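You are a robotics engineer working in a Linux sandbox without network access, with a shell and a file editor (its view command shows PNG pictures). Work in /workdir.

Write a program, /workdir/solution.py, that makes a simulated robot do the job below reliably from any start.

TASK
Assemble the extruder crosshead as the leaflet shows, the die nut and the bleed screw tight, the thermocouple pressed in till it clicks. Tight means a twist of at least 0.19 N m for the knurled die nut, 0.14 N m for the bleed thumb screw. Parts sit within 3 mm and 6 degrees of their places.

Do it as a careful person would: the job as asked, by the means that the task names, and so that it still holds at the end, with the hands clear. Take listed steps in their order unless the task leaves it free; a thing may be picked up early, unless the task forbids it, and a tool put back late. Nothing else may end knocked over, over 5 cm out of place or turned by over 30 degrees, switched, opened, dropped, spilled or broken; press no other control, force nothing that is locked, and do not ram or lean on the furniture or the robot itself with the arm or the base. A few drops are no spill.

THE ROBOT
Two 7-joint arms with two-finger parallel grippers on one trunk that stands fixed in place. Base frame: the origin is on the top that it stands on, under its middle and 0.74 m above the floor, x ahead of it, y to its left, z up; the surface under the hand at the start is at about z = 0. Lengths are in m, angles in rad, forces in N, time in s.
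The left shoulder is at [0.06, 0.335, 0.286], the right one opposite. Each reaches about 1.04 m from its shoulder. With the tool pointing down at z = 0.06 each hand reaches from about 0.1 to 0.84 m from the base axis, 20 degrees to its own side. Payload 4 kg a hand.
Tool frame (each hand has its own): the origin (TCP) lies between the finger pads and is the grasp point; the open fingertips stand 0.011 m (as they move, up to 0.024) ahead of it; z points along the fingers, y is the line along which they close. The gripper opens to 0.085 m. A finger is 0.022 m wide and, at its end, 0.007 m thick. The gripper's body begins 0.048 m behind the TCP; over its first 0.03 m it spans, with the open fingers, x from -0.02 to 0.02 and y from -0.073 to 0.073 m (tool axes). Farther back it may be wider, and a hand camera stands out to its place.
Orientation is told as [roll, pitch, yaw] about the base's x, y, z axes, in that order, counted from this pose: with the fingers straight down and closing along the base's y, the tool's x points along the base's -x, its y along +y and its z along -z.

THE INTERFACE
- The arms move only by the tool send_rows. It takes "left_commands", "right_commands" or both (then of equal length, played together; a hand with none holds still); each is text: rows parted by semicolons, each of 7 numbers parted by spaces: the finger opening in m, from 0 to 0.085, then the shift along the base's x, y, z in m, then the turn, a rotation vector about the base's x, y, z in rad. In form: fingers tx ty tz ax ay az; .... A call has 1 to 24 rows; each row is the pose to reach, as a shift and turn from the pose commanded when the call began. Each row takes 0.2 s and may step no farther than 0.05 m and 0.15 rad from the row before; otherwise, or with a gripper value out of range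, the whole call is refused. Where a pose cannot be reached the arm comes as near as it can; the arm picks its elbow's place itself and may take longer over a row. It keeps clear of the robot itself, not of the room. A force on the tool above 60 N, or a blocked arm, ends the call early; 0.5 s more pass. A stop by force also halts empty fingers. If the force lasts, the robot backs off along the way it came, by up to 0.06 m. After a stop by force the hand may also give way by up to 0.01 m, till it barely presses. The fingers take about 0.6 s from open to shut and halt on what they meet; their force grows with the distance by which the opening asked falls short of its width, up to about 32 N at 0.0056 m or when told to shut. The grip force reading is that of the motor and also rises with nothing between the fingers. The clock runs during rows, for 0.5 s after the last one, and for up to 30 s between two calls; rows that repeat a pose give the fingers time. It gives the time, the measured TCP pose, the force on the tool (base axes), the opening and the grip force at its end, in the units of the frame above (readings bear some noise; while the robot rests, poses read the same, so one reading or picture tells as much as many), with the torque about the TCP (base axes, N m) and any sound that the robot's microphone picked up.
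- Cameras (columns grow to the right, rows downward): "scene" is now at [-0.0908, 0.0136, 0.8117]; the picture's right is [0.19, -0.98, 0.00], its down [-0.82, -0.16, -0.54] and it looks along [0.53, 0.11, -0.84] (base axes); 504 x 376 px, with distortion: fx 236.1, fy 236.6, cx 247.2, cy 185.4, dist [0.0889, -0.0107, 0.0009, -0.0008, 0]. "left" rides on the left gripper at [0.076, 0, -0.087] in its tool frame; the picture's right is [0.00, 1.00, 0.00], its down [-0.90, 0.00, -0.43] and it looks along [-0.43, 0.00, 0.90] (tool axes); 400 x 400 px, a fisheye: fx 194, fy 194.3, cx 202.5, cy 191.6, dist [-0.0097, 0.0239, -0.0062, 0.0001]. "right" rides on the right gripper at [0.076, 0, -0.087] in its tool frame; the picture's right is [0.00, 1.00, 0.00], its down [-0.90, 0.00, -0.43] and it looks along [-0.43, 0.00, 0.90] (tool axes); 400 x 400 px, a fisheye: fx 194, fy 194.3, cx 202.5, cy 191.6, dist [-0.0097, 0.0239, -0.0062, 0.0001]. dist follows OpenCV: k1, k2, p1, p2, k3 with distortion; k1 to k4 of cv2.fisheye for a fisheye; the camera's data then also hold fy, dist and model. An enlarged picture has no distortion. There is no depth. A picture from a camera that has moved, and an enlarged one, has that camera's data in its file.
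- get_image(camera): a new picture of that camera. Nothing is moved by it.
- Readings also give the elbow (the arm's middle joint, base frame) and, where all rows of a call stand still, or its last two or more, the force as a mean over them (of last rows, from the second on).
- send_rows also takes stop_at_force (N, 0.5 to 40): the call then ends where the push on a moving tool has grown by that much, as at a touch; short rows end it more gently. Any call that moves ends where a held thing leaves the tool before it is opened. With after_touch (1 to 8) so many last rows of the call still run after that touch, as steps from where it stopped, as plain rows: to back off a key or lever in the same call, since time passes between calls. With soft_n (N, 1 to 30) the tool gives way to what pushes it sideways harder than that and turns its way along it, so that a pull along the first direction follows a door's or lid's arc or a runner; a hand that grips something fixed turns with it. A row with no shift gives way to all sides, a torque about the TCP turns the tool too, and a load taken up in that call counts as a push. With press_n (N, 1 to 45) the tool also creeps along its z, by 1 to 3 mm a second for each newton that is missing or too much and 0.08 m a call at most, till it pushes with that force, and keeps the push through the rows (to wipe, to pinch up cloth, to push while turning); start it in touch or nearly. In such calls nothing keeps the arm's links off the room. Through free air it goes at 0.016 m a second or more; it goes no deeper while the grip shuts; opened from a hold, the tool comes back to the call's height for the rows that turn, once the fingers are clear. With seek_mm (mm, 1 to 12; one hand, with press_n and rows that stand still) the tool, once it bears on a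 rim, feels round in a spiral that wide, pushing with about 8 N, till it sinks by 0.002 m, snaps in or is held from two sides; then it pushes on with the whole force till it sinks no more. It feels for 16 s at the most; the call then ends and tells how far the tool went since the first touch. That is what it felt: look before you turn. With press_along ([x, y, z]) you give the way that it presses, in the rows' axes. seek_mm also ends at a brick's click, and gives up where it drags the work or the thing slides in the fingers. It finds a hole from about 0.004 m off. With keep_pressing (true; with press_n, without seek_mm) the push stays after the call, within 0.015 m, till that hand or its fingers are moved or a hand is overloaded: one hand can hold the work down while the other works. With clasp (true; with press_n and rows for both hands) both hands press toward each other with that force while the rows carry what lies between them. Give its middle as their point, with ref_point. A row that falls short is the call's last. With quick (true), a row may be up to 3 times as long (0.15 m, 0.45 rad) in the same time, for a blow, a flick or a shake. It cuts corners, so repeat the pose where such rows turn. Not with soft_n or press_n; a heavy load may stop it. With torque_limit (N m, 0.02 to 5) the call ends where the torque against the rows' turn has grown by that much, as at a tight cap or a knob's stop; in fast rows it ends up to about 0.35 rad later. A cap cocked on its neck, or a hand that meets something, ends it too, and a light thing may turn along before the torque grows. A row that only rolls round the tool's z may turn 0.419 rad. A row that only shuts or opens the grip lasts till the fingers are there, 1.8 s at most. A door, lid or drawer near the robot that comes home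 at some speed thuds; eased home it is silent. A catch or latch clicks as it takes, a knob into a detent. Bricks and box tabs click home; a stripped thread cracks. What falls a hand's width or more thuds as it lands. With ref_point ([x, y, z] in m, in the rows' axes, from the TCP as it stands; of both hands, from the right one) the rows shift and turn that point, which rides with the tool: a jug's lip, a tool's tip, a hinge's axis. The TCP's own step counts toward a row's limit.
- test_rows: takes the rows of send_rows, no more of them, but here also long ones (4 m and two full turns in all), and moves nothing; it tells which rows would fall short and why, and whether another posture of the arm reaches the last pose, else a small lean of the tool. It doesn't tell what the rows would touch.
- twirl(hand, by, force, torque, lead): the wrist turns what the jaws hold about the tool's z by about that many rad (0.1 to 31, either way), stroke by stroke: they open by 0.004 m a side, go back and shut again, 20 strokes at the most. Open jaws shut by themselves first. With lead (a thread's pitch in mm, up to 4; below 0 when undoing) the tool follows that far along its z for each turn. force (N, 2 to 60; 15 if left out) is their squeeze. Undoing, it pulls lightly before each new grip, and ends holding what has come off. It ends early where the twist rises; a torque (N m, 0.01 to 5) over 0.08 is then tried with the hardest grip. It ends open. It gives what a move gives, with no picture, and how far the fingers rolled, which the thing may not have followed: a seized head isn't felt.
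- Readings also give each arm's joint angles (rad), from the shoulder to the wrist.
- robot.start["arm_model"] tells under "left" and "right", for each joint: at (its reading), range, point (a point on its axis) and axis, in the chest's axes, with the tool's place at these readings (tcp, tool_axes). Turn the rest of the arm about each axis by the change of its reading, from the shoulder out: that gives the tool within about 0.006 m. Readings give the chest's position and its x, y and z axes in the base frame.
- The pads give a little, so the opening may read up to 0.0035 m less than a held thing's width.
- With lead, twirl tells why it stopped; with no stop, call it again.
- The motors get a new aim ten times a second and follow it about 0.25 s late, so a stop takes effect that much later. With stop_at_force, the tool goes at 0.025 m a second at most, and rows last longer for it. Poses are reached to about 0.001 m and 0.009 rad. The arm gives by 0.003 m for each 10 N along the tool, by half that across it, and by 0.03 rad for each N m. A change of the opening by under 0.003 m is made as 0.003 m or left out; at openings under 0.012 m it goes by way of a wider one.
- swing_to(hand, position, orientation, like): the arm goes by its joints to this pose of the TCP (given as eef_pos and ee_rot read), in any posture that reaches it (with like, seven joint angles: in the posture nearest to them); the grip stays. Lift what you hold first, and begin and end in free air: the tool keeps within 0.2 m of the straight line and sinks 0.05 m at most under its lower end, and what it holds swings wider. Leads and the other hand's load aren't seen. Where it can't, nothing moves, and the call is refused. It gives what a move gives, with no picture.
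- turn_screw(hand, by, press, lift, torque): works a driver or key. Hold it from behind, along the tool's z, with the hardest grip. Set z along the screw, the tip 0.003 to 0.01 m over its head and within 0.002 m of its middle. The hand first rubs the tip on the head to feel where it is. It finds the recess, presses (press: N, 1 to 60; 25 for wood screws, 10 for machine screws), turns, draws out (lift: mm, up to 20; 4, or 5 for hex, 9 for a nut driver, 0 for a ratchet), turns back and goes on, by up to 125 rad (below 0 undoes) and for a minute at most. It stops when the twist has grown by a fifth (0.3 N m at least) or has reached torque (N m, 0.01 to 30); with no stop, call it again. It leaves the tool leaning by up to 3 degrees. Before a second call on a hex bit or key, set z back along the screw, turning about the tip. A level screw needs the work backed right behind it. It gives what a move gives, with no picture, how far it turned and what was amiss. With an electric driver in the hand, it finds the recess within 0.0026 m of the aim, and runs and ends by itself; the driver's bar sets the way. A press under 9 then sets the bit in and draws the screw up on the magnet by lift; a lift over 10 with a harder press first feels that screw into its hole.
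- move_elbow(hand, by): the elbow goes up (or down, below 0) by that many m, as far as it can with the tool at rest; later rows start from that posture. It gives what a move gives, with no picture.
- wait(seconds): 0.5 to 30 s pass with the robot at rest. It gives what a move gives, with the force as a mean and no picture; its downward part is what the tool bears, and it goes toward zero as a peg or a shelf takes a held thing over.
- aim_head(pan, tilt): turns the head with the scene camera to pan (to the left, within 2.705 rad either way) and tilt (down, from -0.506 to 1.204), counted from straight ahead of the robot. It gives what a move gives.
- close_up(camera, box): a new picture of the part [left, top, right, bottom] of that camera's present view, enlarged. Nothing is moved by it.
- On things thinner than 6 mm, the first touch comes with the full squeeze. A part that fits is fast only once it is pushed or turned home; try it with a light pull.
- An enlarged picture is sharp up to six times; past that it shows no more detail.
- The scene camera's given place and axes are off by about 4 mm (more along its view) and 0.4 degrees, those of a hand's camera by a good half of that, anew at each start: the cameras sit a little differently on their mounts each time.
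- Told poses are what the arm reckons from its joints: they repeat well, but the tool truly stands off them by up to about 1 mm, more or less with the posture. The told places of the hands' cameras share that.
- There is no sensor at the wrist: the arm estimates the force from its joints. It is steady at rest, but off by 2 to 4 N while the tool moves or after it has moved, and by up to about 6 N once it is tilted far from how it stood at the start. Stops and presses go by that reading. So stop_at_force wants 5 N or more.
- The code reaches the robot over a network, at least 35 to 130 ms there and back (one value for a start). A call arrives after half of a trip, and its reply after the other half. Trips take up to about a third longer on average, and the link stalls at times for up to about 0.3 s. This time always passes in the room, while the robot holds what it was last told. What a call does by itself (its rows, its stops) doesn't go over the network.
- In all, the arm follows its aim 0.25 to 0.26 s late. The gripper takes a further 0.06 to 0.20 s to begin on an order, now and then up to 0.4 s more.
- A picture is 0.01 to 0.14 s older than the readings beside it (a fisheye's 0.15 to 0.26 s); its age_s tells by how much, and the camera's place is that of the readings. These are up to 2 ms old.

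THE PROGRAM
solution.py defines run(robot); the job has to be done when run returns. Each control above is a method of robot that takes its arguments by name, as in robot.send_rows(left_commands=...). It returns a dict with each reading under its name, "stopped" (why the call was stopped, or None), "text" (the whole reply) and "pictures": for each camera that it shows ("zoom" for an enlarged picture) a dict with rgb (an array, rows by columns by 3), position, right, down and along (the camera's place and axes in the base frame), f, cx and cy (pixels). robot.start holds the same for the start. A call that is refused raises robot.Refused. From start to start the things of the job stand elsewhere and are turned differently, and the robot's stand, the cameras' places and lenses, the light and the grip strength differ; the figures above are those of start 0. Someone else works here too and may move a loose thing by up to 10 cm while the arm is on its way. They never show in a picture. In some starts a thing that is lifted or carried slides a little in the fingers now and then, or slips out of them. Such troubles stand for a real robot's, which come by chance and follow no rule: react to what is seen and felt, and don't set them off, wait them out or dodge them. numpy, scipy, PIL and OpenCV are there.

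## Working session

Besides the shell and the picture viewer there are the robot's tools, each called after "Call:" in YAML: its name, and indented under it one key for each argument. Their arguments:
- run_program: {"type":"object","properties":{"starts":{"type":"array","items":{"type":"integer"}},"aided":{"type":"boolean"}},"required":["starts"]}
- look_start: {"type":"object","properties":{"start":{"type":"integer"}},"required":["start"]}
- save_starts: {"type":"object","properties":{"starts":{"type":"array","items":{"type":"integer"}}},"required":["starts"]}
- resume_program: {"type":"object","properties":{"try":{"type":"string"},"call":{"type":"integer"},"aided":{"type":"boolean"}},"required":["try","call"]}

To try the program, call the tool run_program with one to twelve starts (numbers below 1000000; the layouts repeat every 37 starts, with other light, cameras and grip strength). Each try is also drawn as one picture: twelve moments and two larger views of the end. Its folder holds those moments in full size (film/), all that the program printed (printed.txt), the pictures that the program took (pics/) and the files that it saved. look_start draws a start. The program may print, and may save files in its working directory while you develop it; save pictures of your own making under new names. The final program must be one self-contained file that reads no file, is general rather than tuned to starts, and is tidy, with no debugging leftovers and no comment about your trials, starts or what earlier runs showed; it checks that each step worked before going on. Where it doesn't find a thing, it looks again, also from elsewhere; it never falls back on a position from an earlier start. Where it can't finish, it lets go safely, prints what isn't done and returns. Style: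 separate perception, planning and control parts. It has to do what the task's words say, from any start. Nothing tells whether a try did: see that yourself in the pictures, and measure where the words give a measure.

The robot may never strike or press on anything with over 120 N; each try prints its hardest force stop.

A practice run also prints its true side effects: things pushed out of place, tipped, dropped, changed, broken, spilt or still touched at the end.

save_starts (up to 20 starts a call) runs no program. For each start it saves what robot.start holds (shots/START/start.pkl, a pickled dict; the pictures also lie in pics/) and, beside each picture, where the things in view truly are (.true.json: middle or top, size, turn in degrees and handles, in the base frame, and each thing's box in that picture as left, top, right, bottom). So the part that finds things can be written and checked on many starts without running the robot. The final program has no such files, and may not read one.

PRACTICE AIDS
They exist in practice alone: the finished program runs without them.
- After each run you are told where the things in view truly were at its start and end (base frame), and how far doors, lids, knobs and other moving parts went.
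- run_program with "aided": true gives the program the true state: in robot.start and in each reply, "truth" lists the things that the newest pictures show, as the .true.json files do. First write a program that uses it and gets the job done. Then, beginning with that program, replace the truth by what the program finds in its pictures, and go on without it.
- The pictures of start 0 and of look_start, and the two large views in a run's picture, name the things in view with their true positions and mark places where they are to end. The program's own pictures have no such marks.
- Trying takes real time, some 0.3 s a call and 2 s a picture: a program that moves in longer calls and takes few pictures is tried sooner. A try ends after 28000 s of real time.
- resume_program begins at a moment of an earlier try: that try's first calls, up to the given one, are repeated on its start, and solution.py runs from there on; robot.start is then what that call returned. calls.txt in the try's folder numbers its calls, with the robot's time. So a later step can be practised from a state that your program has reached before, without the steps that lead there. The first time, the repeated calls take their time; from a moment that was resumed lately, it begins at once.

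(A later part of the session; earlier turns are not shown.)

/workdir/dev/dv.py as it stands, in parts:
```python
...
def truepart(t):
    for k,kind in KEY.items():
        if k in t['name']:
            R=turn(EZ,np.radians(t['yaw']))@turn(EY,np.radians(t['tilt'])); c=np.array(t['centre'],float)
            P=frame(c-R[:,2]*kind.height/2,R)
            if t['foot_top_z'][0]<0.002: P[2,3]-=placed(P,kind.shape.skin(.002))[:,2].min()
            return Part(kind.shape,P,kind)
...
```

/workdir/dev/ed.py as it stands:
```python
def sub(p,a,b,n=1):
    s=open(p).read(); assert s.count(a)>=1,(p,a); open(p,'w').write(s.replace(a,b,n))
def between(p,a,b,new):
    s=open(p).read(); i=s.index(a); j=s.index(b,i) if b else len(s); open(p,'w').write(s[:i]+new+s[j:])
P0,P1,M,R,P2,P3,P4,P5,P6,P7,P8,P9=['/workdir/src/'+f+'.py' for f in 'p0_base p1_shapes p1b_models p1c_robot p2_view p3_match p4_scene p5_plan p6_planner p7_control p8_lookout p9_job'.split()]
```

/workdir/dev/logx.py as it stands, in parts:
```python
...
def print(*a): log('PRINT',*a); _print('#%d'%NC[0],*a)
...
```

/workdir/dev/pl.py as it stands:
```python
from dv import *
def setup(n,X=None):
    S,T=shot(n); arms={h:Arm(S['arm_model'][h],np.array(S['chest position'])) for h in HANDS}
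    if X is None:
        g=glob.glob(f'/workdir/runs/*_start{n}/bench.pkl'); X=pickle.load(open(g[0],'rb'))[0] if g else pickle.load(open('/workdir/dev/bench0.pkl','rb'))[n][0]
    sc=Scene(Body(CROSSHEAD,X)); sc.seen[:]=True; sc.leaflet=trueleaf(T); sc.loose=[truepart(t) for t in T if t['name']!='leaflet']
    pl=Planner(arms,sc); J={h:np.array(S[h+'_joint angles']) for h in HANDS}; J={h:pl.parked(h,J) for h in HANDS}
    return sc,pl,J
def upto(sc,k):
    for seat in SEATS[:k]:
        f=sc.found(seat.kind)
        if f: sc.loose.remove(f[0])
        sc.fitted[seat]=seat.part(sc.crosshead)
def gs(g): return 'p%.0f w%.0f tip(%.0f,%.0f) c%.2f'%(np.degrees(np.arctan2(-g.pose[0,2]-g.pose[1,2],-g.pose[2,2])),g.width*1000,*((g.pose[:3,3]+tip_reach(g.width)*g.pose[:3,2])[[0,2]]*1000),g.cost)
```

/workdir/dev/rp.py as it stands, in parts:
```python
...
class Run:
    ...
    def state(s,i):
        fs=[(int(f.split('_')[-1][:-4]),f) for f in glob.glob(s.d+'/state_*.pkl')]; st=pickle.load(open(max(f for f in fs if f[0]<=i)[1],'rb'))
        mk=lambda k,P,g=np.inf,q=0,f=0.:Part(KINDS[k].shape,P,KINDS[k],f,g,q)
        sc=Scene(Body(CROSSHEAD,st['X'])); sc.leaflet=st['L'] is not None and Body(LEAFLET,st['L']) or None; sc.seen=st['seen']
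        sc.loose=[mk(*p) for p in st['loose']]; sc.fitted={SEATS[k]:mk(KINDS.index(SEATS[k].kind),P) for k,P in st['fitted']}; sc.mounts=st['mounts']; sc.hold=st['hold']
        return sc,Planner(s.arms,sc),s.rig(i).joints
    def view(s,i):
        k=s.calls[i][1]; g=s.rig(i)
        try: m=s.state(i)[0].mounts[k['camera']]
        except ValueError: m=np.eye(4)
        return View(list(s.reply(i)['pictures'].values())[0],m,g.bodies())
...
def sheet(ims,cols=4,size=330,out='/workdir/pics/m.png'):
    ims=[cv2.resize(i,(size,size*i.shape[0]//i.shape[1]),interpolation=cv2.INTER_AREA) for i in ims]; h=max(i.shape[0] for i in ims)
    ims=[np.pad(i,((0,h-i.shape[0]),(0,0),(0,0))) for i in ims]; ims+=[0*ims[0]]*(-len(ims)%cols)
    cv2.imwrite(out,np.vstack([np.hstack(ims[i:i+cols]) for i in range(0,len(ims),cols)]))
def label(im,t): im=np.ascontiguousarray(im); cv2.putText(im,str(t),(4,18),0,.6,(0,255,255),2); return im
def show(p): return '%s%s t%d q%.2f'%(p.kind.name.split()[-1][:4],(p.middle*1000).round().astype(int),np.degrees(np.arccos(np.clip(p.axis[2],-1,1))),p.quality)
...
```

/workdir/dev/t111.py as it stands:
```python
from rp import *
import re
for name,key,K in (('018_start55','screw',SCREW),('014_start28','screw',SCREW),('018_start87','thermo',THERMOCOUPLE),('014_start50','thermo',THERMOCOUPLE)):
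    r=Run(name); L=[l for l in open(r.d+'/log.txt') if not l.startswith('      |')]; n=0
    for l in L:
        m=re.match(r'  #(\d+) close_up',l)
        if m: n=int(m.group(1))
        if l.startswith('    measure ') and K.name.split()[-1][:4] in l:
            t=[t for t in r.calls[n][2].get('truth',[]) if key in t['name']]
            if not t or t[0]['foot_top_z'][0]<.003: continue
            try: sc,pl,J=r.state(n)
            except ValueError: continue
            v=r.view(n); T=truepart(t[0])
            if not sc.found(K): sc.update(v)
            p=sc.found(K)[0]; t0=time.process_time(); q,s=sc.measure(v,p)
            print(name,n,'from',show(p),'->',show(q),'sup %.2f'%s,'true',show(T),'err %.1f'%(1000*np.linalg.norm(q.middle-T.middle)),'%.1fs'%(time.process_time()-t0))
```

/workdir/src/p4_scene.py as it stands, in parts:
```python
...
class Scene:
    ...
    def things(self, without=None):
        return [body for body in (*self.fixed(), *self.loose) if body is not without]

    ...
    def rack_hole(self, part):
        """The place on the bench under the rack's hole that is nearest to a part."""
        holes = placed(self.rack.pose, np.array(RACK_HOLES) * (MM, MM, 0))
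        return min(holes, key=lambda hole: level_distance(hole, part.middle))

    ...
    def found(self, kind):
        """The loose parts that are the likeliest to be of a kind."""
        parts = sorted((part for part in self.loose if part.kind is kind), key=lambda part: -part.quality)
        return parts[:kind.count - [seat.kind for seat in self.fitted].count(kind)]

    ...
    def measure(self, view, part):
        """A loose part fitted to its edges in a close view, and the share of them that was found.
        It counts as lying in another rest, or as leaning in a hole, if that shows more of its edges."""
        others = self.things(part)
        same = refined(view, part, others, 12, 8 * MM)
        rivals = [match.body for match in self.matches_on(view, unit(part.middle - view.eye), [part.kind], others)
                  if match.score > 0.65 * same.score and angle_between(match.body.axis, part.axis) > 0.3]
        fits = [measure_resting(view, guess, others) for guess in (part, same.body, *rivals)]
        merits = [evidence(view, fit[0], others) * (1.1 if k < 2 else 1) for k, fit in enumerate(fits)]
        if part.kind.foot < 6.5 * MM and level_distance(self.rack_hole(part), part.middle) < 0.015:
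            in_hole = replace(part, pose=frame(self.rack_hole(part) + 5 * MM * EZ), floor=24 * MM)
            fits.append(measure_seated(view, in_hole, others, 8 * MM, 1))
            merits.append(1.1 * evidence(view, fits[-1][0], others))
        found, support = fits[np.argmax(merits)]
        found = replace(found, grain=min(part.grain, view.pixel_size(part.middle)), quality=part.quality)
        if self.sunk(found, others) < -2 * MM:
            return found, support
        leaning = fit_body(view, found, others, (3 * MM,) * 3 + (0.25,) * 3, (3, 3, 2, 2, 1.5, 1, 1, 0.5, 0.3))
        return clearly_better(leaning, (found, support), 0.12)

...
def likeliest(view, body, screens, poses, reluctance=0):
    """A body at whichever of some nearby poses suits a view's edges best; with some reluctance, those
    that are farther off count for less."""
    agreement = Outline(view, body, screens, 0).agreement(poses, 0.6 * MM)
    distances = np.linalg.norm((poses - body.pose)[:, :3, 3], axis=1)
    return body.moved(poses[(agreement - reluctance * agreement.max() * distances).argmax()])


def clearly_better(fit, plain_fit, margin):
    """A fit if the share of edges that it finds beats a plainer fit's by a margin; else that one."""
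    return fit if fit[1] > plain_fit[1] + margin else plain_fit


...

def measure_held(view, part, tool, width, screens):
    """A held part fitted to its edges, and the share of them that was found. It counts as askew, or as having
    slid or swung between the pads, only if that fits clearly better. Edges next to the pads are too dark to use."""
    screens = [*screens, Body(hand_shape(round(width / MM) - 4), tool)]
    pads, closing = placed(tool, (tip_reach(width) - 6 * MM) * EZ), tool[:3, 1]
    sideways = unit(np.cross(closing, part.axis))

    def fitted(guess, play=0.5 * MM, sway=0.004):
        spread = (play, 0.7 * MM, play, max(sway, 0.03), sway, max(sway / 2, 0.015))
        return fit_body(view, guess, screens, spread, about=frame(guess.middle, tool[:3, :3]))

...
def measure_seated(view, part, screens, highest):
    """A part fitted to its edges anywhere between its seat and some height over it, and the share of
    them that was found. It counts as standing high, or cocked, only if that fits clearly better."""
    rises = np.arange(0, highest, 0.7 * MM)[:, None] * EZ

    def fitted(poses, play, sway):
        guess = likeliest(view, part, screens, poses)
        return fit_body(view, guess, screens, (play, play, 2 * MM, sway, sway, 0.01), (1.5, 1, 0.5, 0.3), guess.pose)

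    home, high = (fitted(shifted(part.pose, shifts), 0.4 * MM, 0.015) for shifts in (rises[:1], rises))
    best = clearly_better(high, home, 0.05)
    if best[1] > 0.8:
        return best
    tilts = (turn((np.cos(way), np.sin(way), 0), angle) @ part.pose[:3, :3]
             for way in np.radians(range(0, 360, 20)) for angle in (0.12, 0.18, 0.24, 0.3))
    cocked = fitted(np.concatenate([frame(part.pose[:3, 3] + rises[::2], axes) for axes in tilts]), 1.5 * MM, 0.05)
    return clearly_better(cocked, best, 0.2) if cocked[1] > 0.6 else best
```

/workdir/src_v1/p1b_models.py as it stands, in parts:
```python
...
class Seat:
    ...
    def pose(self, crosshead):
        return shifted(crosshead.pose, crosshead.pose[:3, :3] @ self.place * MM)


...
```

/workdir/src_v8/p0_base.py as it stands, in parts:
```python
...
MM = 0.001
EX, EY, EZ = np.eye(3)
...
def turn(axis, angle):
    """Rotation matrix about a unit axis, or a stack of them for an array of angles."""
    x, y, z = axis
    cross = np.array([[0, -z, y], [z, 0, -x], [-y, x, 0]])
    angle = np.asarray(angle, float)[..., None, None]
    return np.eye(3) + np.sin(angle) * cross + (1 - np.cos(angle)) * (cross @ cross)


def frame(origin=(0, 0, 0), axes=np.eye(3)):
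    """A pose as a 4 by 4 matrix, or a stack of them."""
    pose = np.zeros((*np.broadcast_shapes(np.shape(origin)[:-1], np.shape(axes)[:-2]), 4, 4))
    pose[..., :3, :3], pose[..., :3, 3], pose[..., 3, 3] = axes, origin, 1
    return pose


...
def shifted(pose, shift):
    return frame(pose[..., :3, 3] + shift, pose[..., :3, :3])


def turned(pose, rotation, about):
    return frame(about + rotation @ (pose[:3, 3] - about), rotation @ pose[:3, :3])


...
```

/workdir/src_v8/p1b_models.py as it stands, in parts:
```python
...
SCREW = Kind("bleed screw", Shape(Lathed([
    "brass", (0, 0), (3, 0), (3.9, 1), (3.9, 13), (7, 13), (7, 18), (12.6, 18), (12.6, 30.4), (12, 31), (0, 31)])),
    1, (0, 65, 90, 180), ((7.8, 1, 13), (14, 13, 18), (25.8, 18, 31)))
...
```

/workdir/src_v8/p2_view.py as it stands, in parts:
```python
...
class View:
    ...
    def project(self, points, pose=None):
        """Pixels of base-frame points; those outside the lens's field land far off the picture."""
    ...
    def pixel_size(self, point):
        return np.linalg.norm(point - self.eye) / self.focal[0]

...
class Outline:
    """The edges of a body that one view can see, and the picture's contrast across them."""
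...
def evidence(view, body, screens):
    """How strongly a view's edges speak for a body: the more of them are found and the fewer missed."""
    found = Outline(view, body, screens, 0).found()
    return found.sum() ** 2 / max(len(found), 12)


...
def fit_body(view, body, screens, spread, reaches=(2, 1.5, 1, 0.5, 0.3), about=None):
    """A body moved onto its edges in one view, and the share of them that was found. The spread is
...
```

```bash
cd /workdir; cat src/p1b_models.py; cat dev/rp.py; cat dev/ed.py
```

```text
# ======================================================================================
# Models: the parts and the bench (sizes in mm)
# ======================================================================================

ALONG_X = turn(EY, np.pi / 2)
HEATER_HOLES = [(x, y) for x in (-35, 35) for y in (-35, 35)]

# The crosshead's frame lies on the bench under its bore: x toward the bleed block, y to the wall.
CROSSHEAD = Shape(
    Block((-135, 112), (-58, 58), (0, 8.3), "blue"),
    Block((-48, 48), (-48, 48), (8.3, 66), "steel"),
    Block((-128, -48), (-27, 27), (8.3, 62), "steel"),
    Block((48, 100), (-18, 18), (8.3, 56), "steel"),
    rod(29.5, -140, -128, "steel", (0, 0, 40.3), ALONG_X),
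    Lathed(["steel", (0, 66), (21.25, 66), (21.25, 81), (20.2, 82), (16.3, 82), (15.4, 80.5), "hole", (0, 80.5)]),
    *(rod(5.5, 8.3, 14.5, "steel", (x, y, 0)) for x in (-120, 97) for y in (-45, 45)),
    *(spot(6.35, (x, y, 66)) for x, y in HEATER_HOLES),
    spot(3.1, (-68, 0, 62)),
    spot(4.2, (82, 0, 56)),
    Block((-108.35, -99.65), (-20.3, 20.3), (62, 62.02), "hole"))

RACK_HOLES = [*((x, -24, 6.35) for x in (-72, -24, 24, 72)), (72, 24, 4.2), (24, 24, 6.2), (-24, 24, 3.1)]
RACK = Shape(
    Block((-96, 96), (-52, 52), (0, 24), "cream"),
    *(spot(radius, (x, y, 24)) for x, y, radius in RACK_HOLES),
    Block((-76.35, -67.65), (3.7, 44.3), (24, 24.02), "hole"))
RACK_PLACE = frame((-0.285, -0.006, 0))

# The heights at which a loose part may rest: that of its underside, and that of the surface round it.
LOW_LEVELS = ((0, 0), (8.3, 8.3), (24, 24), (6, 24))
HIGH_LEVELS = ((56, 56), (62, 62), (66, 66))

MAT = Block((-655, 645), (-350, 500), (-30, 0))
WALL = Shape(Block((-1500, 1500), (490, 600), (0, 540), "wall"), Block((-1500, 1500), (515, 600), (0, 1500), "wall"))
NEXT_BENCHES = Shape(*(Block((side * 760, side * 1500), (-350, 490), (0, 300), "wall") for side in (-1, 1)))

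LEAFLET = Shape(
    Block((-210.5, 210.5), (0, 1.5), (0, 305), "paper", frame((0, -0.096, 0), turn(EX, -0.52))),
    Block((-210.5, 210.5), (-94, 96), (0, 2), "paper"),
    *(Block((x - 1, x + 1), (0.573 * top - 94, 74), (0, top), "paper") for x in (-126, 126) for top in (110, 230)),
    printed=True)
BEHIND_LEAFLET = Shape(Block((-200, 200), (-75, 300), (-20, 100)))
# Until the leaflet is found, the arms keep out of the whole space before the wall where it may stand.
LEAFLET_ZONE = Shape(Block((-380, 380), (110, 490), (0, 270), "paper"), printed=True)


@dataclass(eq=False)
class Kind:
    """A kind of part. Its frame is at the middle of its underside, z up as it is fitted."""
    name: str
    shape: Shape
    count: int
    tilts: tuple        # tilts of its axis, in degrees, at which it can rest on the bench
    widths: tuple       # (width along y, lowest z, highest z) of each stretch that the pads can grip
    depths: tuple = ()  # the same along x, for a part that is not round
    weight: float = 0.5     # N

    @property
    def round(self):
        return not self.depths

    @cached_property
    def height(self):
        return self.shape.skin(2 * MM)[:, 2].max()

    @cached_property
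    def foot(self):
        """The radius of its lower end."""
        points = self.shape.skin(2 * MM)
        return np.linalg.norm(points[points[:, 2] < 10 * MM, :2], axis=1).max()

    @lru_cache(maxsize=None)
    def rests(self):
        """Its poses at rest on the bench, with its middle over the origin."""
        turns = [turn(EY, np.radians(tilt)) for tilt in self.tilts]
        if not self.round:
            turns.append(turn(EY, np.pi / 2) @ turn(EZ, np.pi / 2))
        return [frame((*(-R[:2, 2] * self.height / 2), -(self.shape.skin(2 * MM) @ R[2]).min()), R) for R in turns]

    def steady_rests(self):
        """The rests in which it is safe to set it down: on a broad end or on its side."""
        def steady(rest):
            points = placed(rest, self.shape.skin(2 * MM))
            return np.linalg.norm(points[points[:, 2] < 0.3 * MM, :2], axis=1).max() > 4 * MM
        return [rest for rest in self.rests() if steady(rest)]


HEATER = Kind("cartridge heater", Shape(Lathed([
    "steel", (0, 0), (5.1, 0), (6.1, 1), (6.1, 41), "ceramic", (8.4, 41), (8.4, 59.5), (7.9, 60), (2.9, 60),
    "brass", (2.9, 65.6), (2.5, 66), (0, 66)])),
    4, (0, 87), ((12, 1, 41), (16.7, 41, 60)))
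SLIDE = Kind("screen slide", Shape(
    Block((-4, 4), (-20, 20), (0, 47), "steel"), Block((-5.3, 5.3), (-18.3, 18.3), (47, 63), "red"),
    Block((-7, 7), (-18.3, 18.3), (48.5, 61.3), "red"), Block((-5.3, 5.3), (-20, 20), (48.5, 61.3), "red"),
    spot(15, (4, 0, 19), "brass", ALONG_X), spot(15, (-4, 0, 19), "brass", ALONG_X.T)),
    1, (0, 86, 180), ((40, 0, 63),), ((8, 0, 47), (14.1, 47, 63)), weight=1.2)
THERMOCOUPLE = Kind("thermocouple", Shape(Lathed([
    "steel", (0, 0.2), (1.9, 0.2), (3, 1.2), (3, 18.3), (8, 18.3), (8, 31.6), (7, 32.5),
    "yellow", (7, 51), (6, 52.1), (0, 52.1)])),
    1, (0, 93, 180), ((15.6, 18, 32), (14.1, 32, 52)))
SCREW = Kind("bleed screw", Shape(Lathed([
    "brass", (0, 0), (3, 0), (3.9, 1), (3.9, 13), (7, 13), (7, 18), (12.6, 18), (12.6, 30.4), (12, 31), (0, 31)])),
    1, (0, 65, 90, 180), ((7.8, 1, 13), (14, 13, 18), (25.8, 18, 31)))
CARTRIDGE = Kind("flow cartridge", Shape(Lathed([
    "steel", (0, 0), (14, 0), (15, 1), (15, 12), "black", (15, 14), "steel", (15, 26.2), "black", (15, 35),
    "steel", (15, 67), (13.9, 68), (7.2, 68), (6.2, 67), "hole", (0, 67)])),
    1, (0, 90, 180), ((30, 0, 68),), weight=3.5)
TIP = Kind("guide tip", Shape(Lathed([
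    "brass", (0, 0), (4.9, 0), (5.9, 1), (5.9, 19), (7.9, 19), (7.9, 28), (2, 40.3), (0, 40.3)])),
    1, (0, 88), ((11.8, 1, 19), (15.8, 19, 28)))
CUP = Kind("die cup", Shape(Lathed([
    "black", (10, 12), (15.3, 12), (15.3, 1), (16.3, 0), (19, 0), (19, 33.2), (18.2, 34), (12, 34), (11.3, 33.2),
    (11.3, 28), (10, 28), (10, 12)])),
    1, (0, 90, 180), ((38.1, 0, 34),), weight=2)
DIE = Kind("extrusion die", Shape(Lathed([
    "steel", (2.4, 6), (6, 0), (11, 0), (11, 6), (8, 6), (8, 17), (7, 18), (2.4, 18), "hole", (2.4, 6)])),
    1, (0, 103, 180), ((21.8, 0, 6), (16, 6, 17)))
RING = Kind("thrust ring", Shape(Lathed([
    "copper", (8.4, 0.8), (9.2, 0), (17.2, 0), (18, 0.8), (18, 8.2), (17.2, 9), (9.2, 9), (8.4, 8.2), (8.4, 0.8)])),
    1, (0, 90), ((36, 0, 9),))
NUT = Kind("die nut", Shape(Lathed([
    "hole", (11.9, 57), (22, 57), (22, 0), "gunmetal", (26, 0), (27, 1), (27, 62.2), (26, 63), (11.9, 63),
    (11.9, 57)])),
    1, (0, 90, 180), ((53.9, 0, 63),), weight=4.5)
KINDS = (HEATER, SLIDE, THERMOCOUPLE, SCREW, CARTRIDGE, TIP, CUP, DIE, RING, NUT)


@dataclass(eq=False)
class Part(Body):
    kind: Kind
    floor: float = 0.0
    grain: float = np.inf   # the pixel size of the picture in which it was found
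    quality: float = 0.0    # how well it matched there

    @property
    def axis(self):
        return self.pose[:3, 2]

    @property
    def lowest(self):
        return self.skin(2 * MM)[:, 2].min()

    def resembles(self, part, distance):
        """Whether another part is of the same kind, points the same way, and lies within some distance."""
        return (part.kind is self.kind and angle_between(part.axis, self.axis) < 0.3
                and np.linalg.norm(part.middle - self.middle) < distance)


@dataclass(eq=False)
class Seat:
    """Where a part belongs on the crosshead (mm)."""
    kind: Kind
    place: tuple        # of the part's underside, when it is home
    mouth: float        # how far above that it first meets its hole's rim
    clear: float        # how far above that it is clear of all that it goes over
    thread: float = 0   # how far above that it rests on its thread
    lead: float = 0     # of that thread
    twist: float = 0    # N m to which it is screwed tight
    push: float = 0     # N with which it is pressed till it clicks

    def part(self, crosshead):
        """The part at home."""
        return Part(self.kind.shape, crosshead.pose @ frame(np.array(self.place) * MM), self.kind)


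# The steps, in the leaflet's order.
SEATS = (*(Seat(HEATER, (x, y, 26), 40, 40) for x, y in HEATER_HOLES),
         Seat(SLIDE, (-104, 0, 22), 40, 40),
         Seat(THERMOCOUPLE, (-68, 0, 44), 18, 18, push=20),
         Seat(SCREW, (82, 0, 43), 13, 13, thread=8, lead=1.35, twist=0.22),
         Seat(CARTRIDGE, (0, 0, 26), 56, 56),
         Seat(TIP, (0, 0, 74.5), 19.5, 19.5),
         Seat(CUP, (0, 0, 82), 12, 34),
         Seat(DIE, (0, 0, 110), 6, 6),
         Seat(RING, (0, 0, 116), 12, 12),
         Seat(NUT, (0, 0, 69), 13, 59, thread=8, lead=2, twist=0.3))
"""recorded runs: Run(dir).view(n) etc."""
from pl import *
class Run:
    def __init__(s,name):
        s.d=rundir(name); f=open(s.d+'/replies.pkl','rb'); s.R=[]
        while 1:
            try: s.R.append(pickle.load(f))
            except EOFError: break
        s.calls=[r for r in s.R if isinstance(r[2],dict)]
        files=sorted((f for f in glob.glob(s.d+'/pics/*.png') if not os.path.basename(f).startswith('000')),key=lambda f:int(os.path.basename(f).split('_')[0])); s.files={}
        for i,(n,k,r) in enumerate(s.calls):
            if i and r.get('pictures'):
                for c in r['pictures']: s.files[i,c]=files.pop(0)
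        S=s.calls[0][2]; s.arms={h:Arm(S['arm_model'][h],np.array(S['chest position'])) for h in HANDS}
    def reply(s,i):
        r=dict(s.calls[i][2]); r['pictures']={c:{**p,'rgb':np.ascontiguousarray(cv2.imread(s.files[i,c] if i else f'{s.d}/pics/000_{c}.png')[...,::-1])} for c,p in (r.get('pictures') or {}).items()}; return r
    def rig(s,i):
        class R: start=s.reply(0)
        g=Rig(R)
        for n,k,r in s.calls[1:i+1]: g.readings.update(r)
        return g
    def state(s,i):
        fs=[(int(f.split('_')[-1][:-4]),f) for f in glob.glob(s.d+'/state_*.pkl')]; st=pickle.load(open(max(f for f in fs if f[0]<=i)[1],'rb'))
        mk=lambda k,P,g=np.inf,q=0,f=0.:Part(KINDS[k].shape,P,KINDS[k],f,g,q)
        sc=Scene(Body(CROSSHEAD,st['X'])); sc.leaflet=st['L'] is not None and Body(LEAFLET,st['L']) or None; sc.seen=st['seen']
        sc.loose=[mk(*p) for p in st['loose']]; sc.fitted={SEATS[k]:mk(KINDS.index(SEATS[k].kind),P) for k,P in st['fitted']}; sc.mounts=st['mounts']; sc.hold=st['hold']
        return sc,Planner(s.arms,sc),s.rig(i).joints
    def view(s,i):
        k=s.calls[i][1]; g=s.rig(i)
        try: m=s.state(i)[0].mounts[k['camera']]
        except ValueError: m=np.eye(4)
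        return View(list(s.reply(i)['pictures'].values())[0],m,g.bodies())
    def truth(s,i): return [truepart(t) for t in s.calls[i][2].get('truth',[]) if t['name']!='leaflet']
def sheet(ims,cols=4,size=330,out='/workdir/pics/m.png'):
    ims=[cv2.resize(i,(size,size*i.shape[0]//i.shape[1]),interpolation=cv2.INTER_AREA) for i in ims]; h=max(i.shape[0] for i in ims)
    ims=[np.pad(i,((0,h-i.shape[0]),(0,0),(0,0))) for i in ims]; ims+=[0*ims[0]]*(-len(ims)%cols)
    cv2.imwrite(out,np.vstack([np.hstack(ims[i:i+cols]) for i in range(0,len(ims),cols)]))
def label(im,t): im=np.ascontiguousarray(im); cv2.putText(im,str(t),(4,18),0,.6,(0,255,255),2); return im
def show(p): return '%s%s t%d q%.2f'%(p.kind.name.split()[-1][:4],(p.middle*1000).round().astype(int),np.degrees(np.arccos(np.clip(p.axis[2],-1,1))),p.quality)
if __name__=='__main__':
    r=Run(sys.argv[1]); sheet([label(r.view(int(i)).rgb[...,::-1],i) for i in sys.argv[2:]],min(4,len(sys.argv)-2))
def sub(p,a,b,n=1):
    s=open(p).read(); assert s.count(a)>=1,(p,a); open(p,'w').write(s.replace(a,b,n))
def between(p,a,b,new):
    s=open(p).read(); i=s.index(a); j=s.index(b,i) if b else len(s); open(p,'w').write(s[:i]+new+s[j:])
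P0,P1,M,R,P2,P3,P4,P5,P6,P7,P8,P9=['/workdir/src/'+f+'.py' for f in 'p0_base p1_shapes p1b_models p1c_robot p2_view p3_match p4_scene p5_plan p6_planner p7_control p8_lookout p9_job'.split()]
```

```bash
cd /workdir; cat src/p2_view.py
```

```text
# ======================================================================================
# Perception: pictures and edge fitting
# ======================================================================================

def tint(rgb):
    """Brightness, redness and blueness, as logarithms, so that a change of light only shifts them."""
    r, g, b = np.moveaxis(np.log(rgb + 10), -1, 0)
    return np.stack([(r + g + b) / 3, r - g, b - g], -1)


class View:
    """One picture, with its camera's lens and place (`mount` corrects the told place) and the
    robot's bodies as they stood."""

    def __init__(self, picture, mount=np.eye(4), robot=()):
        self.rgb, self.robot = np.asarray(picture["rgb"]), robot
        self.told = frame(picture["position"], np.c_[picture["right"], picture["down"], picture["along"]])
        self.told[:3, :3] = Rotation.from_matrix(self.told[:3, :3]).as_matrix()
        self.focal = np.array([picture["f"], picture.get("fy", picture["f"])])
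        self.centre = np.array([picture["cx"], picture["cy"]])
        self.model, self.dist = picture.get("model"), picture.get("dist")
        self.size = np.array(self.rgb.shape[1::-1])
        self.smooth = cv2.GaussianBlur(self.rgb.astype(np.float32), (0, 0), 0.8)
        self.pose = self.told @ mount

    @cached_property
    def mat(self):
        """The tint of the green bench mat in this picture, which stands for its light."""
        tints = tint(self.smooth[::4, ::4]).reshape(-1, 3)
        green = tints[(tints[:, 1] < -0.04) & (tints[:, 2] < -0.06) & (tints[:, 1:].sum(1) < -0.17)]
        return np.median(green, axis=0) if len(green) > 100 else np.array([4.6, -0.15, -0.19])

    @property
    def eye(self):
        return self.pose[:3, 3]

    def project(self, points, pose=None):
        """Pixels of base-frame points; those outside the lens's field land far off the picture."""
        seen = local(self.pose if pose is None else pose, points)
        aside = np.maximum(np.hypot(seen[..., 0], seen[..., 1]), 1e-12)
        angle = np.arctan2(aside, seen[..., 2])
        if self.model == "fisheye":
            out = angle * np.polyval([*self.dist[::-1], 1], angle ** 2)
        else:
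            out = np.tan(np.minimum(angle, 1.3))
            if self.model == "radial":
                out = out * (1 + self.dist[0] * out ** 2 + self.dist[1] * out ** 4)
        out = np.where(angle < (1.08 if self.model else 1.3), out, 10)
        return seen[..., :2] * (out / aside)[..., None] * self.focal + self.centre

    def shows(self, pixels, border=2):
        return ((pixels >= border) & (pixels <= self.size - 1 - border)).all(-1)

    def pixel_size(self, point):
        return np.linalg.norm(point - self.eye) / self.focal[0]

    def rays(self, step):
        """A grid of sight lines over an enlarged picture, so many pixels apart."""
        pixels = np.stack(np.meshgrid(*(np.arange(2, size - 2, step) for size in self.size)), -1)
        return unit(np.dstack([(pixels - self.centre) / self.focal, np.ones(pixels.shape[:2])]) @ self.pose[:3, :3].T)


def sample(image, pixels):
    """Values of an image at a two-dimensional array of pixel places."""
    return cv2.remap(image, pixels.astype(np.float32), None, cv2.INTER_LINEAR, borderMode=cv2.BORDER_REPLICATE)


class Outline:
    """The edges of a body that one view can see, and the picture's contrast across them."""

    def __init__(self, view, body, screens, reach):
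        grain = view.pixel_size(body.pose[:3, 3])
        points, directions = body.shape.edges(local(body.pose, view.eye), max(4 * grain, 0.8 * MM))
        self.reach = max(2.5, reach / grain)
        world = placed(body.pose, points)
        keep = np.flatnonzero(view.shows(view.project(world), 4))
        for screen in (body, *view.robot, *screens):
            keep = keep[~screen.hides(world[keep], view.eye)]
        self.view, self.body, self.points, self.grain = view, body, points[keep], grain
        self.pixels = view.project(world[keep])
        along = unit(view.project(placed(body.pose, self.points + 1e-4 * directions[keep])) - self.pixels)
        self.normals = along[:, ::-1] * (1, -1)
        self.steps = np.arange(-np.ceil(self.reach) - 2, np.ceil(self.reach) + 2.1, 0.5)
        self.contrast = np.zeros((len(keep), len(self.steps)))
        if len(keep):
            across = self.pixels[:, None] + self.steps[:, None] * self.normals[:, None]
            colours = np.sqrt(sum(sample(view.smooth, across + k * along[:, None]) for k in (-1.5, 0, 1.5)) / 3 + 8)
            self.contrast[:, 1:-1] = np.linalg.norm(colours[:, 2:] - colours[:, :-2], axis=2)

    def matches(self):
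        """For each point, the offset in pixels to the likeliest edge, and a weight for it."""
        before, here, after = self.contrast[:, :-2], self.contrast[:, 1:-1], self.contrast[:, 2:]
        steps, rows = self.steps[1:-1], np.arange(len(here))
        peak = (here >= before) & (here > after) & (np.abs(steps) <= self.reach)
        strength = peak * here ** 2 / (here ** 2 + 0.35 ** 2)
        best = (strength * np.exp(-(steps / self.reach) ** 2)).argmax(1)
        a, b, c = before[rows, best], here[rows, best], after[rows, best]
        return steps[best] + 0.25 * (c - a) / np.maximum(2 * b - a - c, 1e-6), strength[rows, best]

    def agreement(self, poses, blur):
        """For each of many nearby poses of the body, how well its edges lie on those of the picture."""
        if not len(self.points):
            return np.zeros(len(poses))
        colours = np.sqrt(self.view.smooth + 8)
        gx, gy = (cv2.Sobel(colours, cv2.CV_32F, dx, 1 - dx) / 8 for dx in (1, 0))
        slopes = np.dstack([dot(gx, gx), 2 * dot(gx, gy), dot(gy, gy)])
        slopes = cv2.GaussianBlur(slopes / (slopes[..., :1] + slopes[..., 2:] + 0.3 ** 2), (0, 0), blur / self.grain)
        few = slice(None, None, len(self.points) // 300 + 1)
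        nx, ny = self.normals[few].T
        found = sample(slopes, self.view.project(placed(poses, self.points[few])))
        return dot(found, np.c_[nx * nx, nx * ny, ny * ny]).mean(1)

    def found(self):
        """Whether each point lies on an edge of the picture."""
        offsets, weights = self.matches()
        return (np.abs(offsets) < max(1.3, 0.3 * MM / self.grain)) & (weights > 0.2)


def evidence(view, body, screens):
    """How strongly a view's edges speak for a body: the more of them are found and the fewer missed."""
    found = Outline(view, body, screens, 0).found()
    return found.sum() ** 2 / max(len(found), 12)


def fit_edges(arrange, spread, screens=(), reaches=(2, 1.5, 1, 0.5, 0.3), start=0.0):
    """Least-squares fit of models to the edges in pictures, within `reaches` (mm) that narrow.

    `arrange(x)` gives a list of (view, camera pose, body) for the unknowns x, which are expected
    within `spread` of zero. Returns x and the share of the edges that were found."""
    spread = np.asarray(spread, float)
    x = np.zeros(len(spread)) + start

    def outlines(reach):
        for view, pose, _ in arrange(x):
            view.pose = pose
        return [Outline(view, body, screens, reach) for view, _, body in arrange(x)]

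    def across(lines, x):
        return np.concatenate([((view.project(placed(body.pose, line.points), pose) - line.pixels)
                                * line.normals).sum(1) for line, (view, pose, body) in zip(lines, arrange(x))])

    for reach in reaches:
        lines = outlines(reach * MM)
        offsets, weights = map(np.concatenate, zip(*(line.matches() for line in lines)))
        scale = np.concatenate([np.full(len(line.points), max(0.5, line.reach / 4)) for line in lines])
        slopes = np.stack([across(lines, x + 0.01 * step) for step in np.diag(spread)], 1) / 0.01
        change = np.zeros(len(x))
        for _ in range(6):
            trust = 0.1 * weights / (scale ** 2 + (offsets - slopes @ change) ** 2) / (
                1 + ((offsets - slopes @ change) / (3 * scale)) ** 2)
            weighed = slopes.T * trust
            change = np.linalg.solve(weighed @ slopes + np.eye(len(x)), weighed @ offsets - x / spread)
        x = x + change * spread
    found = np.concatenate([line.found() for line in outlines(0)])
    return x, found.sum() / max(len(found), 12)


def fit_body(view, body, screens, spread, reaches=(2, 1.5, 1, 0.5, 0.3), about=None):
    """A body moved onto its edges in one view, and the share of them that was found. The spread is
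    that of its shift along and turn about the axes of `about`: by default upright at its middle."""
    about = frame(body.middle) if about is None else about

    def arrange(x):
        return [(view, view.pose, body.moved(nudged(about, x) @ inverse(about) @ body.pose))]

    x, support = fit_edges(arrange, spread, screens, reaches)
    return arrange(x)[0][2], support
```

```bash
cd /workdir/dev; cat > e6.py <<'EOF'
from ed import *
sub(P4,'''            in_hole = replace(part, pose=frame(self.rack_hole(part) + 5 * MM * EZ), floor=24 * MM)
            fits.append(measure_seated(view, in_hole, others, 8 * MM, 1))
''','''            fits.append(measure_in_rack(view, part, self.rack_hole(part), others))
''')
between(P4,'''    tilts = (turn((np.cos(way)''',None,'''    cocked = fitted(tilts(part.pose, part.pose[:3, 3], rises[::2]), 1.5 * MM, 0.05)
    return clearly_better(cocked, best, 0.2) if cocked[1] > 0.6 else best


def measure_in_rack(view, part, hole, screens):
    """A part that stands or leans in a hole of the rack, fitted to its edges, and the share of them that was found."""
    part = replace(part, pose=frame(hole + 9 * MM * EZ), floor=24 * MM)
    rises = np.arange(-4, 5)[:, None] * MM * EZ
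    poses = np.concatenate([shifted(part.pose, rises), tilts(part.pose, hole + 19 * MM * EZ, rises)])
    return fit_body(view, likeliest(view, part, screens, poses), screens, (1.5 * MM,) * 3 + (0.05, 0.05, 0.01))
''')
sub(P4,'''def measure_held(''','''def tilts(pose, about, rises):
    """Copies of an upright pose that lean to all sides about a point, each of them at several heights."""
    return np.concatenate([shifted(turned(pose, turn((np.cos(way), np.sin(way), 0), angle), about), rises)
                           for way in np.radians(range(0, 360, 20)) for angle in (0.12, 0.18, 0.24, 0.3)])


def measure_held(''')
EOF
python3 e6.py; grep -n "tilts" ../src/*.py; export OMP_NUM_THREADS=1 OPENBLAS_NUM_THREADS=1; time python3 t111.py
```

```text
../src/p1b_models.py:54:    tilts: tuple        # tilts of its axis, in degrees, at which it can rest on the bench
../src/p1b_models.py:76:        turns = [turn(EY, np.radians(tilt)) for tilt in self.tilts]
../src/p4_scene.py:280:def tilts(pose, about, rises):
../src/p4_scene.py:340:    cocked = fitted(tilts(part.pose, part.pose[:3, 3], rises[::2]), 1.5 * MM, 0.05)
../src/p4_scene.py:348:    poses = np.concatenate([shifted(part.pose, rises), tilts(part.pose, hole + 19 * MM * EZ, rises)])
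018_start55 186 from scre[218 349  21] t0 q1.80 -> scre[220 346  26] t13 q1.80 sup 0.97 true scre[221 347  25] t17 q0.00 err 1.9 0.3s
018_start55 190 from scre[220 349  22] t8 q1.80 -> scre[219 348  24] t14 q1.80 sup 0.61 true scre[221 347  25] t17 q0.00 err 2.4 0.6s
018_start55 194 from scre[231 348  36] t90 q1.80 -> scre[220 347  29] t13 q1.80 sup 0.92 true scre[221 347  25] t17 q0.00 err 3.6 0.4s
018_start55 197 from scre[225 349  40] t6 q1.80 -> scre[223 350  40] t6 q1.80 sup 0.98 true scre[221 347  25] t17 q0.00 err 15.4 0.3s
018_start55 200 from scre[223 350  40] t6 q1.80 -> scre[223 351  40] t6 q1.80 sup 0.68 true scre[221 347  25] t17 q0.00 err 15.7 0.5s
018_start55 207 from scre[220 351  39] t0 q2.30 -> scre[220 350  40] t0 q2.30 sup 1.00 true scre[221 347  25] t18 q0.00 err 14.9 0.4s
018_start55 210 from scre[220 350  40] t0 q2.30 -> scre[221 352  39] t0 q2.30 sup 0.98 true scre[221 347  25] t18 q0.00 err 15.2 0.4s
018_start55 213 from scre[221 352  39] t0 q2.30 -> scre[219 347  27] t11 q2.30 sup 0.84 true scre[221 347  25] t18 q0.00 err 2.8 0.5s
018_start55 220 from scre[224 348  22] t0 q2.06 -> scre[221 347  28] t17 q2.06 sup 0.91 true scre[221 347  26] t18 q0.00 err 2.3 0.3s
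018_start55 223 from scre[225 349  22] t0 q2.06 -> scre[222 347  26] t17 q2.06 sup 0.87 true scre[221 347  26] t18 q0.00 err 0.7 0.4s
018_start55 226 from scre[226 348  22] t0 q2.06 -> scre[222 347  29] t18 q2.06 sup 0.81 true scre[221 347  26] t18 q0.00 err 2.8 0.5s
018_start87 187 from ther[849  83  32] t0 q0.96 -> ther[848  84  32] t0 q0.96 sup 0.83 true ther[850  82  32] t0 q0.00 err 2.7 0.4s
018_start87 190 from ther[848  84  32] t0 q0.96 -> ther[850  84  32] t0 q0.96 sup 0.77 true ther[850  82  32] t0 q0.00 err 1.7 0.4s
014_start50 148 from ther[851  83  31] t0 q1.24 -> ther[850  82  34] t6 q1.24 sup 0.90 true ther[850  82  32] t0 q0.00 err 1.9 0.3s
014_start50 151 from ther[850  83  31] t0 q1.24 -> ther[852  82  31] t0 q1.24 sup 0.70 true ther[850  82  32] t0 q0.00 err 1.9 0.6s
real	0m11.532s
user	0m11.299s
sys	0m0.236s
```

```bash
cd /workdir/dev; export OMP_NUM_THREADS=1 OPENBLAS_NUM_THREADS=1; cat > t112.py <<'EOF'
from rp import *
r=Run('018_start55'); ims=[]
for n in (186,197,207,210):
    sc,pl,J=r.state(n); v=r.view(n)
    t=[t for t in r.calls[n][2].get('truth',[]) if 'screw' in t['name']][0]; T=truepart(t); print(t)
    p=sc.found(SCREW)[0]; others=sc.things(p)
    q,s=sc.measure(v,p); h,hs=measure_in_rack(v,p,sc.rack_hole(p),others)
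    print(n,show(q),s,evidence(v,q,others),'| hole',show(h),hs,evidence(v,h,others),'hole',sc.rack_hole(p))
    c=v.project(T.middle).astype(int); R=int(0.03/v.pixel_size(T.middle))
    for b,col in ((q,(0,0,255)),(h,(0,255,0))):
        im=np.ascontiguousarray(v.rgb[...,::-1]); im=cv2.resize(im,None,fx=3,fy=3)
        for x,y in Outline(v,b,others,0).pixels: cv2.circle(im,(int(3*x+1),int(3*y+1)),1,col,-1)
        ims.append(label(im[max(0,3*(c[1]-R)):3*(c[1]+R),max(0,3*(c[0]-R)):3*(c[0]+R)],n))
sheet(ims,4)
EOF
python3 t112.py
```

```text
{'name': 'bleed thumb screw', 'centre': [0.221, 0.347, 0.025], 'size': [0.026, 0.026, 0.031], 'yaw': 145.0, 'tilt': 17, 'foot_top_z': [0.006, 0.045]}
186 scre[220 346  26] t13 q1.80 0.967741935483871 29.032258064516128 | hole scre[220 346  26] t13 q1.80 0.967741935483871 29.032258064516128 hole [0.2192 0.3463 0.    ]
{'name': 'bleed thumb screw', 'centre': [0.221, 0.347, 0.025], 'size': [0.026, 0.026, 0.031], 'yaw': 145.0, 'tilt': 17, 'foot_top_z': [0.006, 0.045]}
197 scre[223 350  40] t6 q1.80 0.9767441860465116 41.02325581395349 | hole scre[219 347  22] t10 q1.80 0.926829268292683 35.21951219512195 hole [0.2192 0.3463 0.    ]
{'name': 'bleed thumb screw', 'centre': [0.221, 0.347, 0.025], 'size': [0.026, 0.026, 0.031], 'yaw': 148.0, 'tilt': 18, 'foot_top_z': [0.006, 0.045]}Traceback (most recent call last):
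  File "/workdir/dev/t112.py", line 6, in <module>
    p=sc.found(SCREW)[0]; others=sc.things(p)
      ~~~~~~~~~~~~~~~^^^
IndexError: list index out of range
```

View /workdir/pics/m.png

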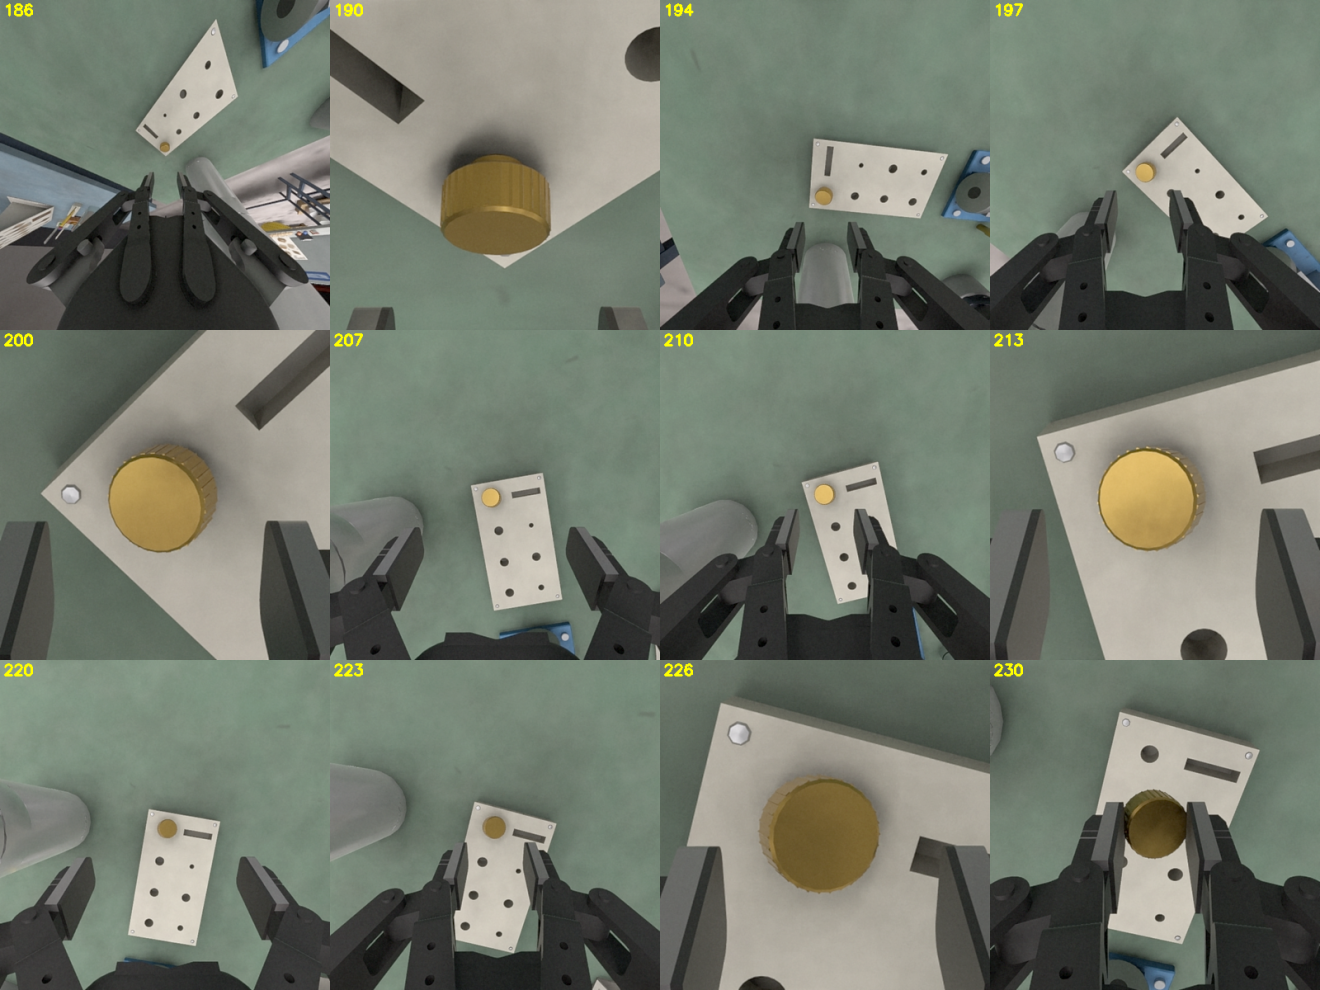

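```bash
cd /workdir/dev; export OMP_NUM_THREADS=1 OPENBLAS_NUM_THREADS=1; python3 - <<'EOF'
from ed import *
sub(P4,"merits.append(1.1 * evidence(view, fits[-1][0], others))","merits.append(1.6 * evidence(view, fits[-1][0], others))")
sub(P4,"def tilts(pose","def leanings(pose")
sub(P4,"fitted(tilts(","fitted(leanings(")
sub(P4,", tilts(part.pose, hole",", leanings(part.pose, hole")
EOF
python3 t111.py; awk 'length>120' ../src/*.py
```

```text
018_start55 186 from scre[218 349  21] t0 q1.80 -> scre[220 346  26] t13 q1.80 sup 0.97 true scre[221 347  25] t17 q0.00 err 1.9 0.4s
018_start55 190 from scre[220 349  22] t8 q1.80 -> scre[219 348  24] t14 q1.80 sup 0.61 true scre[221 347  25] t17 q0.00 err 2.4 0.9s
018_start55 194 from scre[231 348  36] t90 q1.80 -> scre[220 347  29] t13 q1.80 sup 0.92 true scre[221 347  25] t17 q0.00 err 3.6 0.6s
018_start55 197 from scre[225 349  40] t6 q1.80 -> scre[219 347  22] t10 q1.80 sup 0.93 true scre[221 347  25] t17 q0.00 err 3.3 0.5s
018_start55 200 from scre[223 350  40] t6 q1.80 -> scre[221 346  27] t17 q1.80 sup 0.90 true scre[221 347  25] t17 q0.00 err 2.4 0.8s
018_start55 207 from scre[220 351  39] t0 q2.30 -> scre[219 347  20] t10 q2.30 sup 0.97 true scre[221 347  25] t18 q0.00 err 5.1 0.3s
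018_start55 210 from scre[220 350  40] t0 q2.30 -> scre[219 347  24] t10 q2.30 sup 0.97 true scre[221 347  25] t18 q0.00 err 2.5 0.4s
018_start55 213 from scre[221 352  39] t0 q2.30 -> scre[219 347  27] t11 q2.30 sup 0.84 true scre[221 347  25] t18 q0.00 err 2.8 0.5s
018_start55 220 from scre[224 348  22] t0 q2.06 -> scre[221 347  28] t17 q2.06 sup 0.91 true scre[221 347  26] t18 q0.00 err 2.3 0.6s
018_start55 223 from scre[225 349  22] t0 q2.06 -> scre[222 347  26] t17 q2.06 sup 0.87 true scre[221 347  26] t18 q0.00 err 0.7 0.7s
018_start55 226 from scre[226 348  22] t0 q2.06 -> scre[222 347  29] t18 q2.06 sup 0.81 true scre[221 347  26] t18 q0.00 err 2.8 0.9s
018_start87 187 from ther[849  83  32] t0 q0.96 -> ther[848  83  34] t6 q0.96 sup 0.83 true ther[850  82  32] t0 q0.00 err 2.5 0.5s
018_start87 190 from ther[848  84  32] t0 q0.96 -> ther[850  84  32] t0 q0.96 sup 0.77 true ther[850  82  32] t0 q0.00 err 1.7 0.5s
014_start50 148 from ther[851  83  31] t0 q1.24 -> ther[850  82  34] t6 q1.24 sup 0.90 true ther[850  82  32] t0 q0.00 err 1.9 0.5s
014_start50 151 from ther[850  83  31] t0 q1.24 -> ther[852  82  31] t0 q1.24 sup 0.77 true ther[850  82  32] t0 q0.00 err 1.7 0.7s
```

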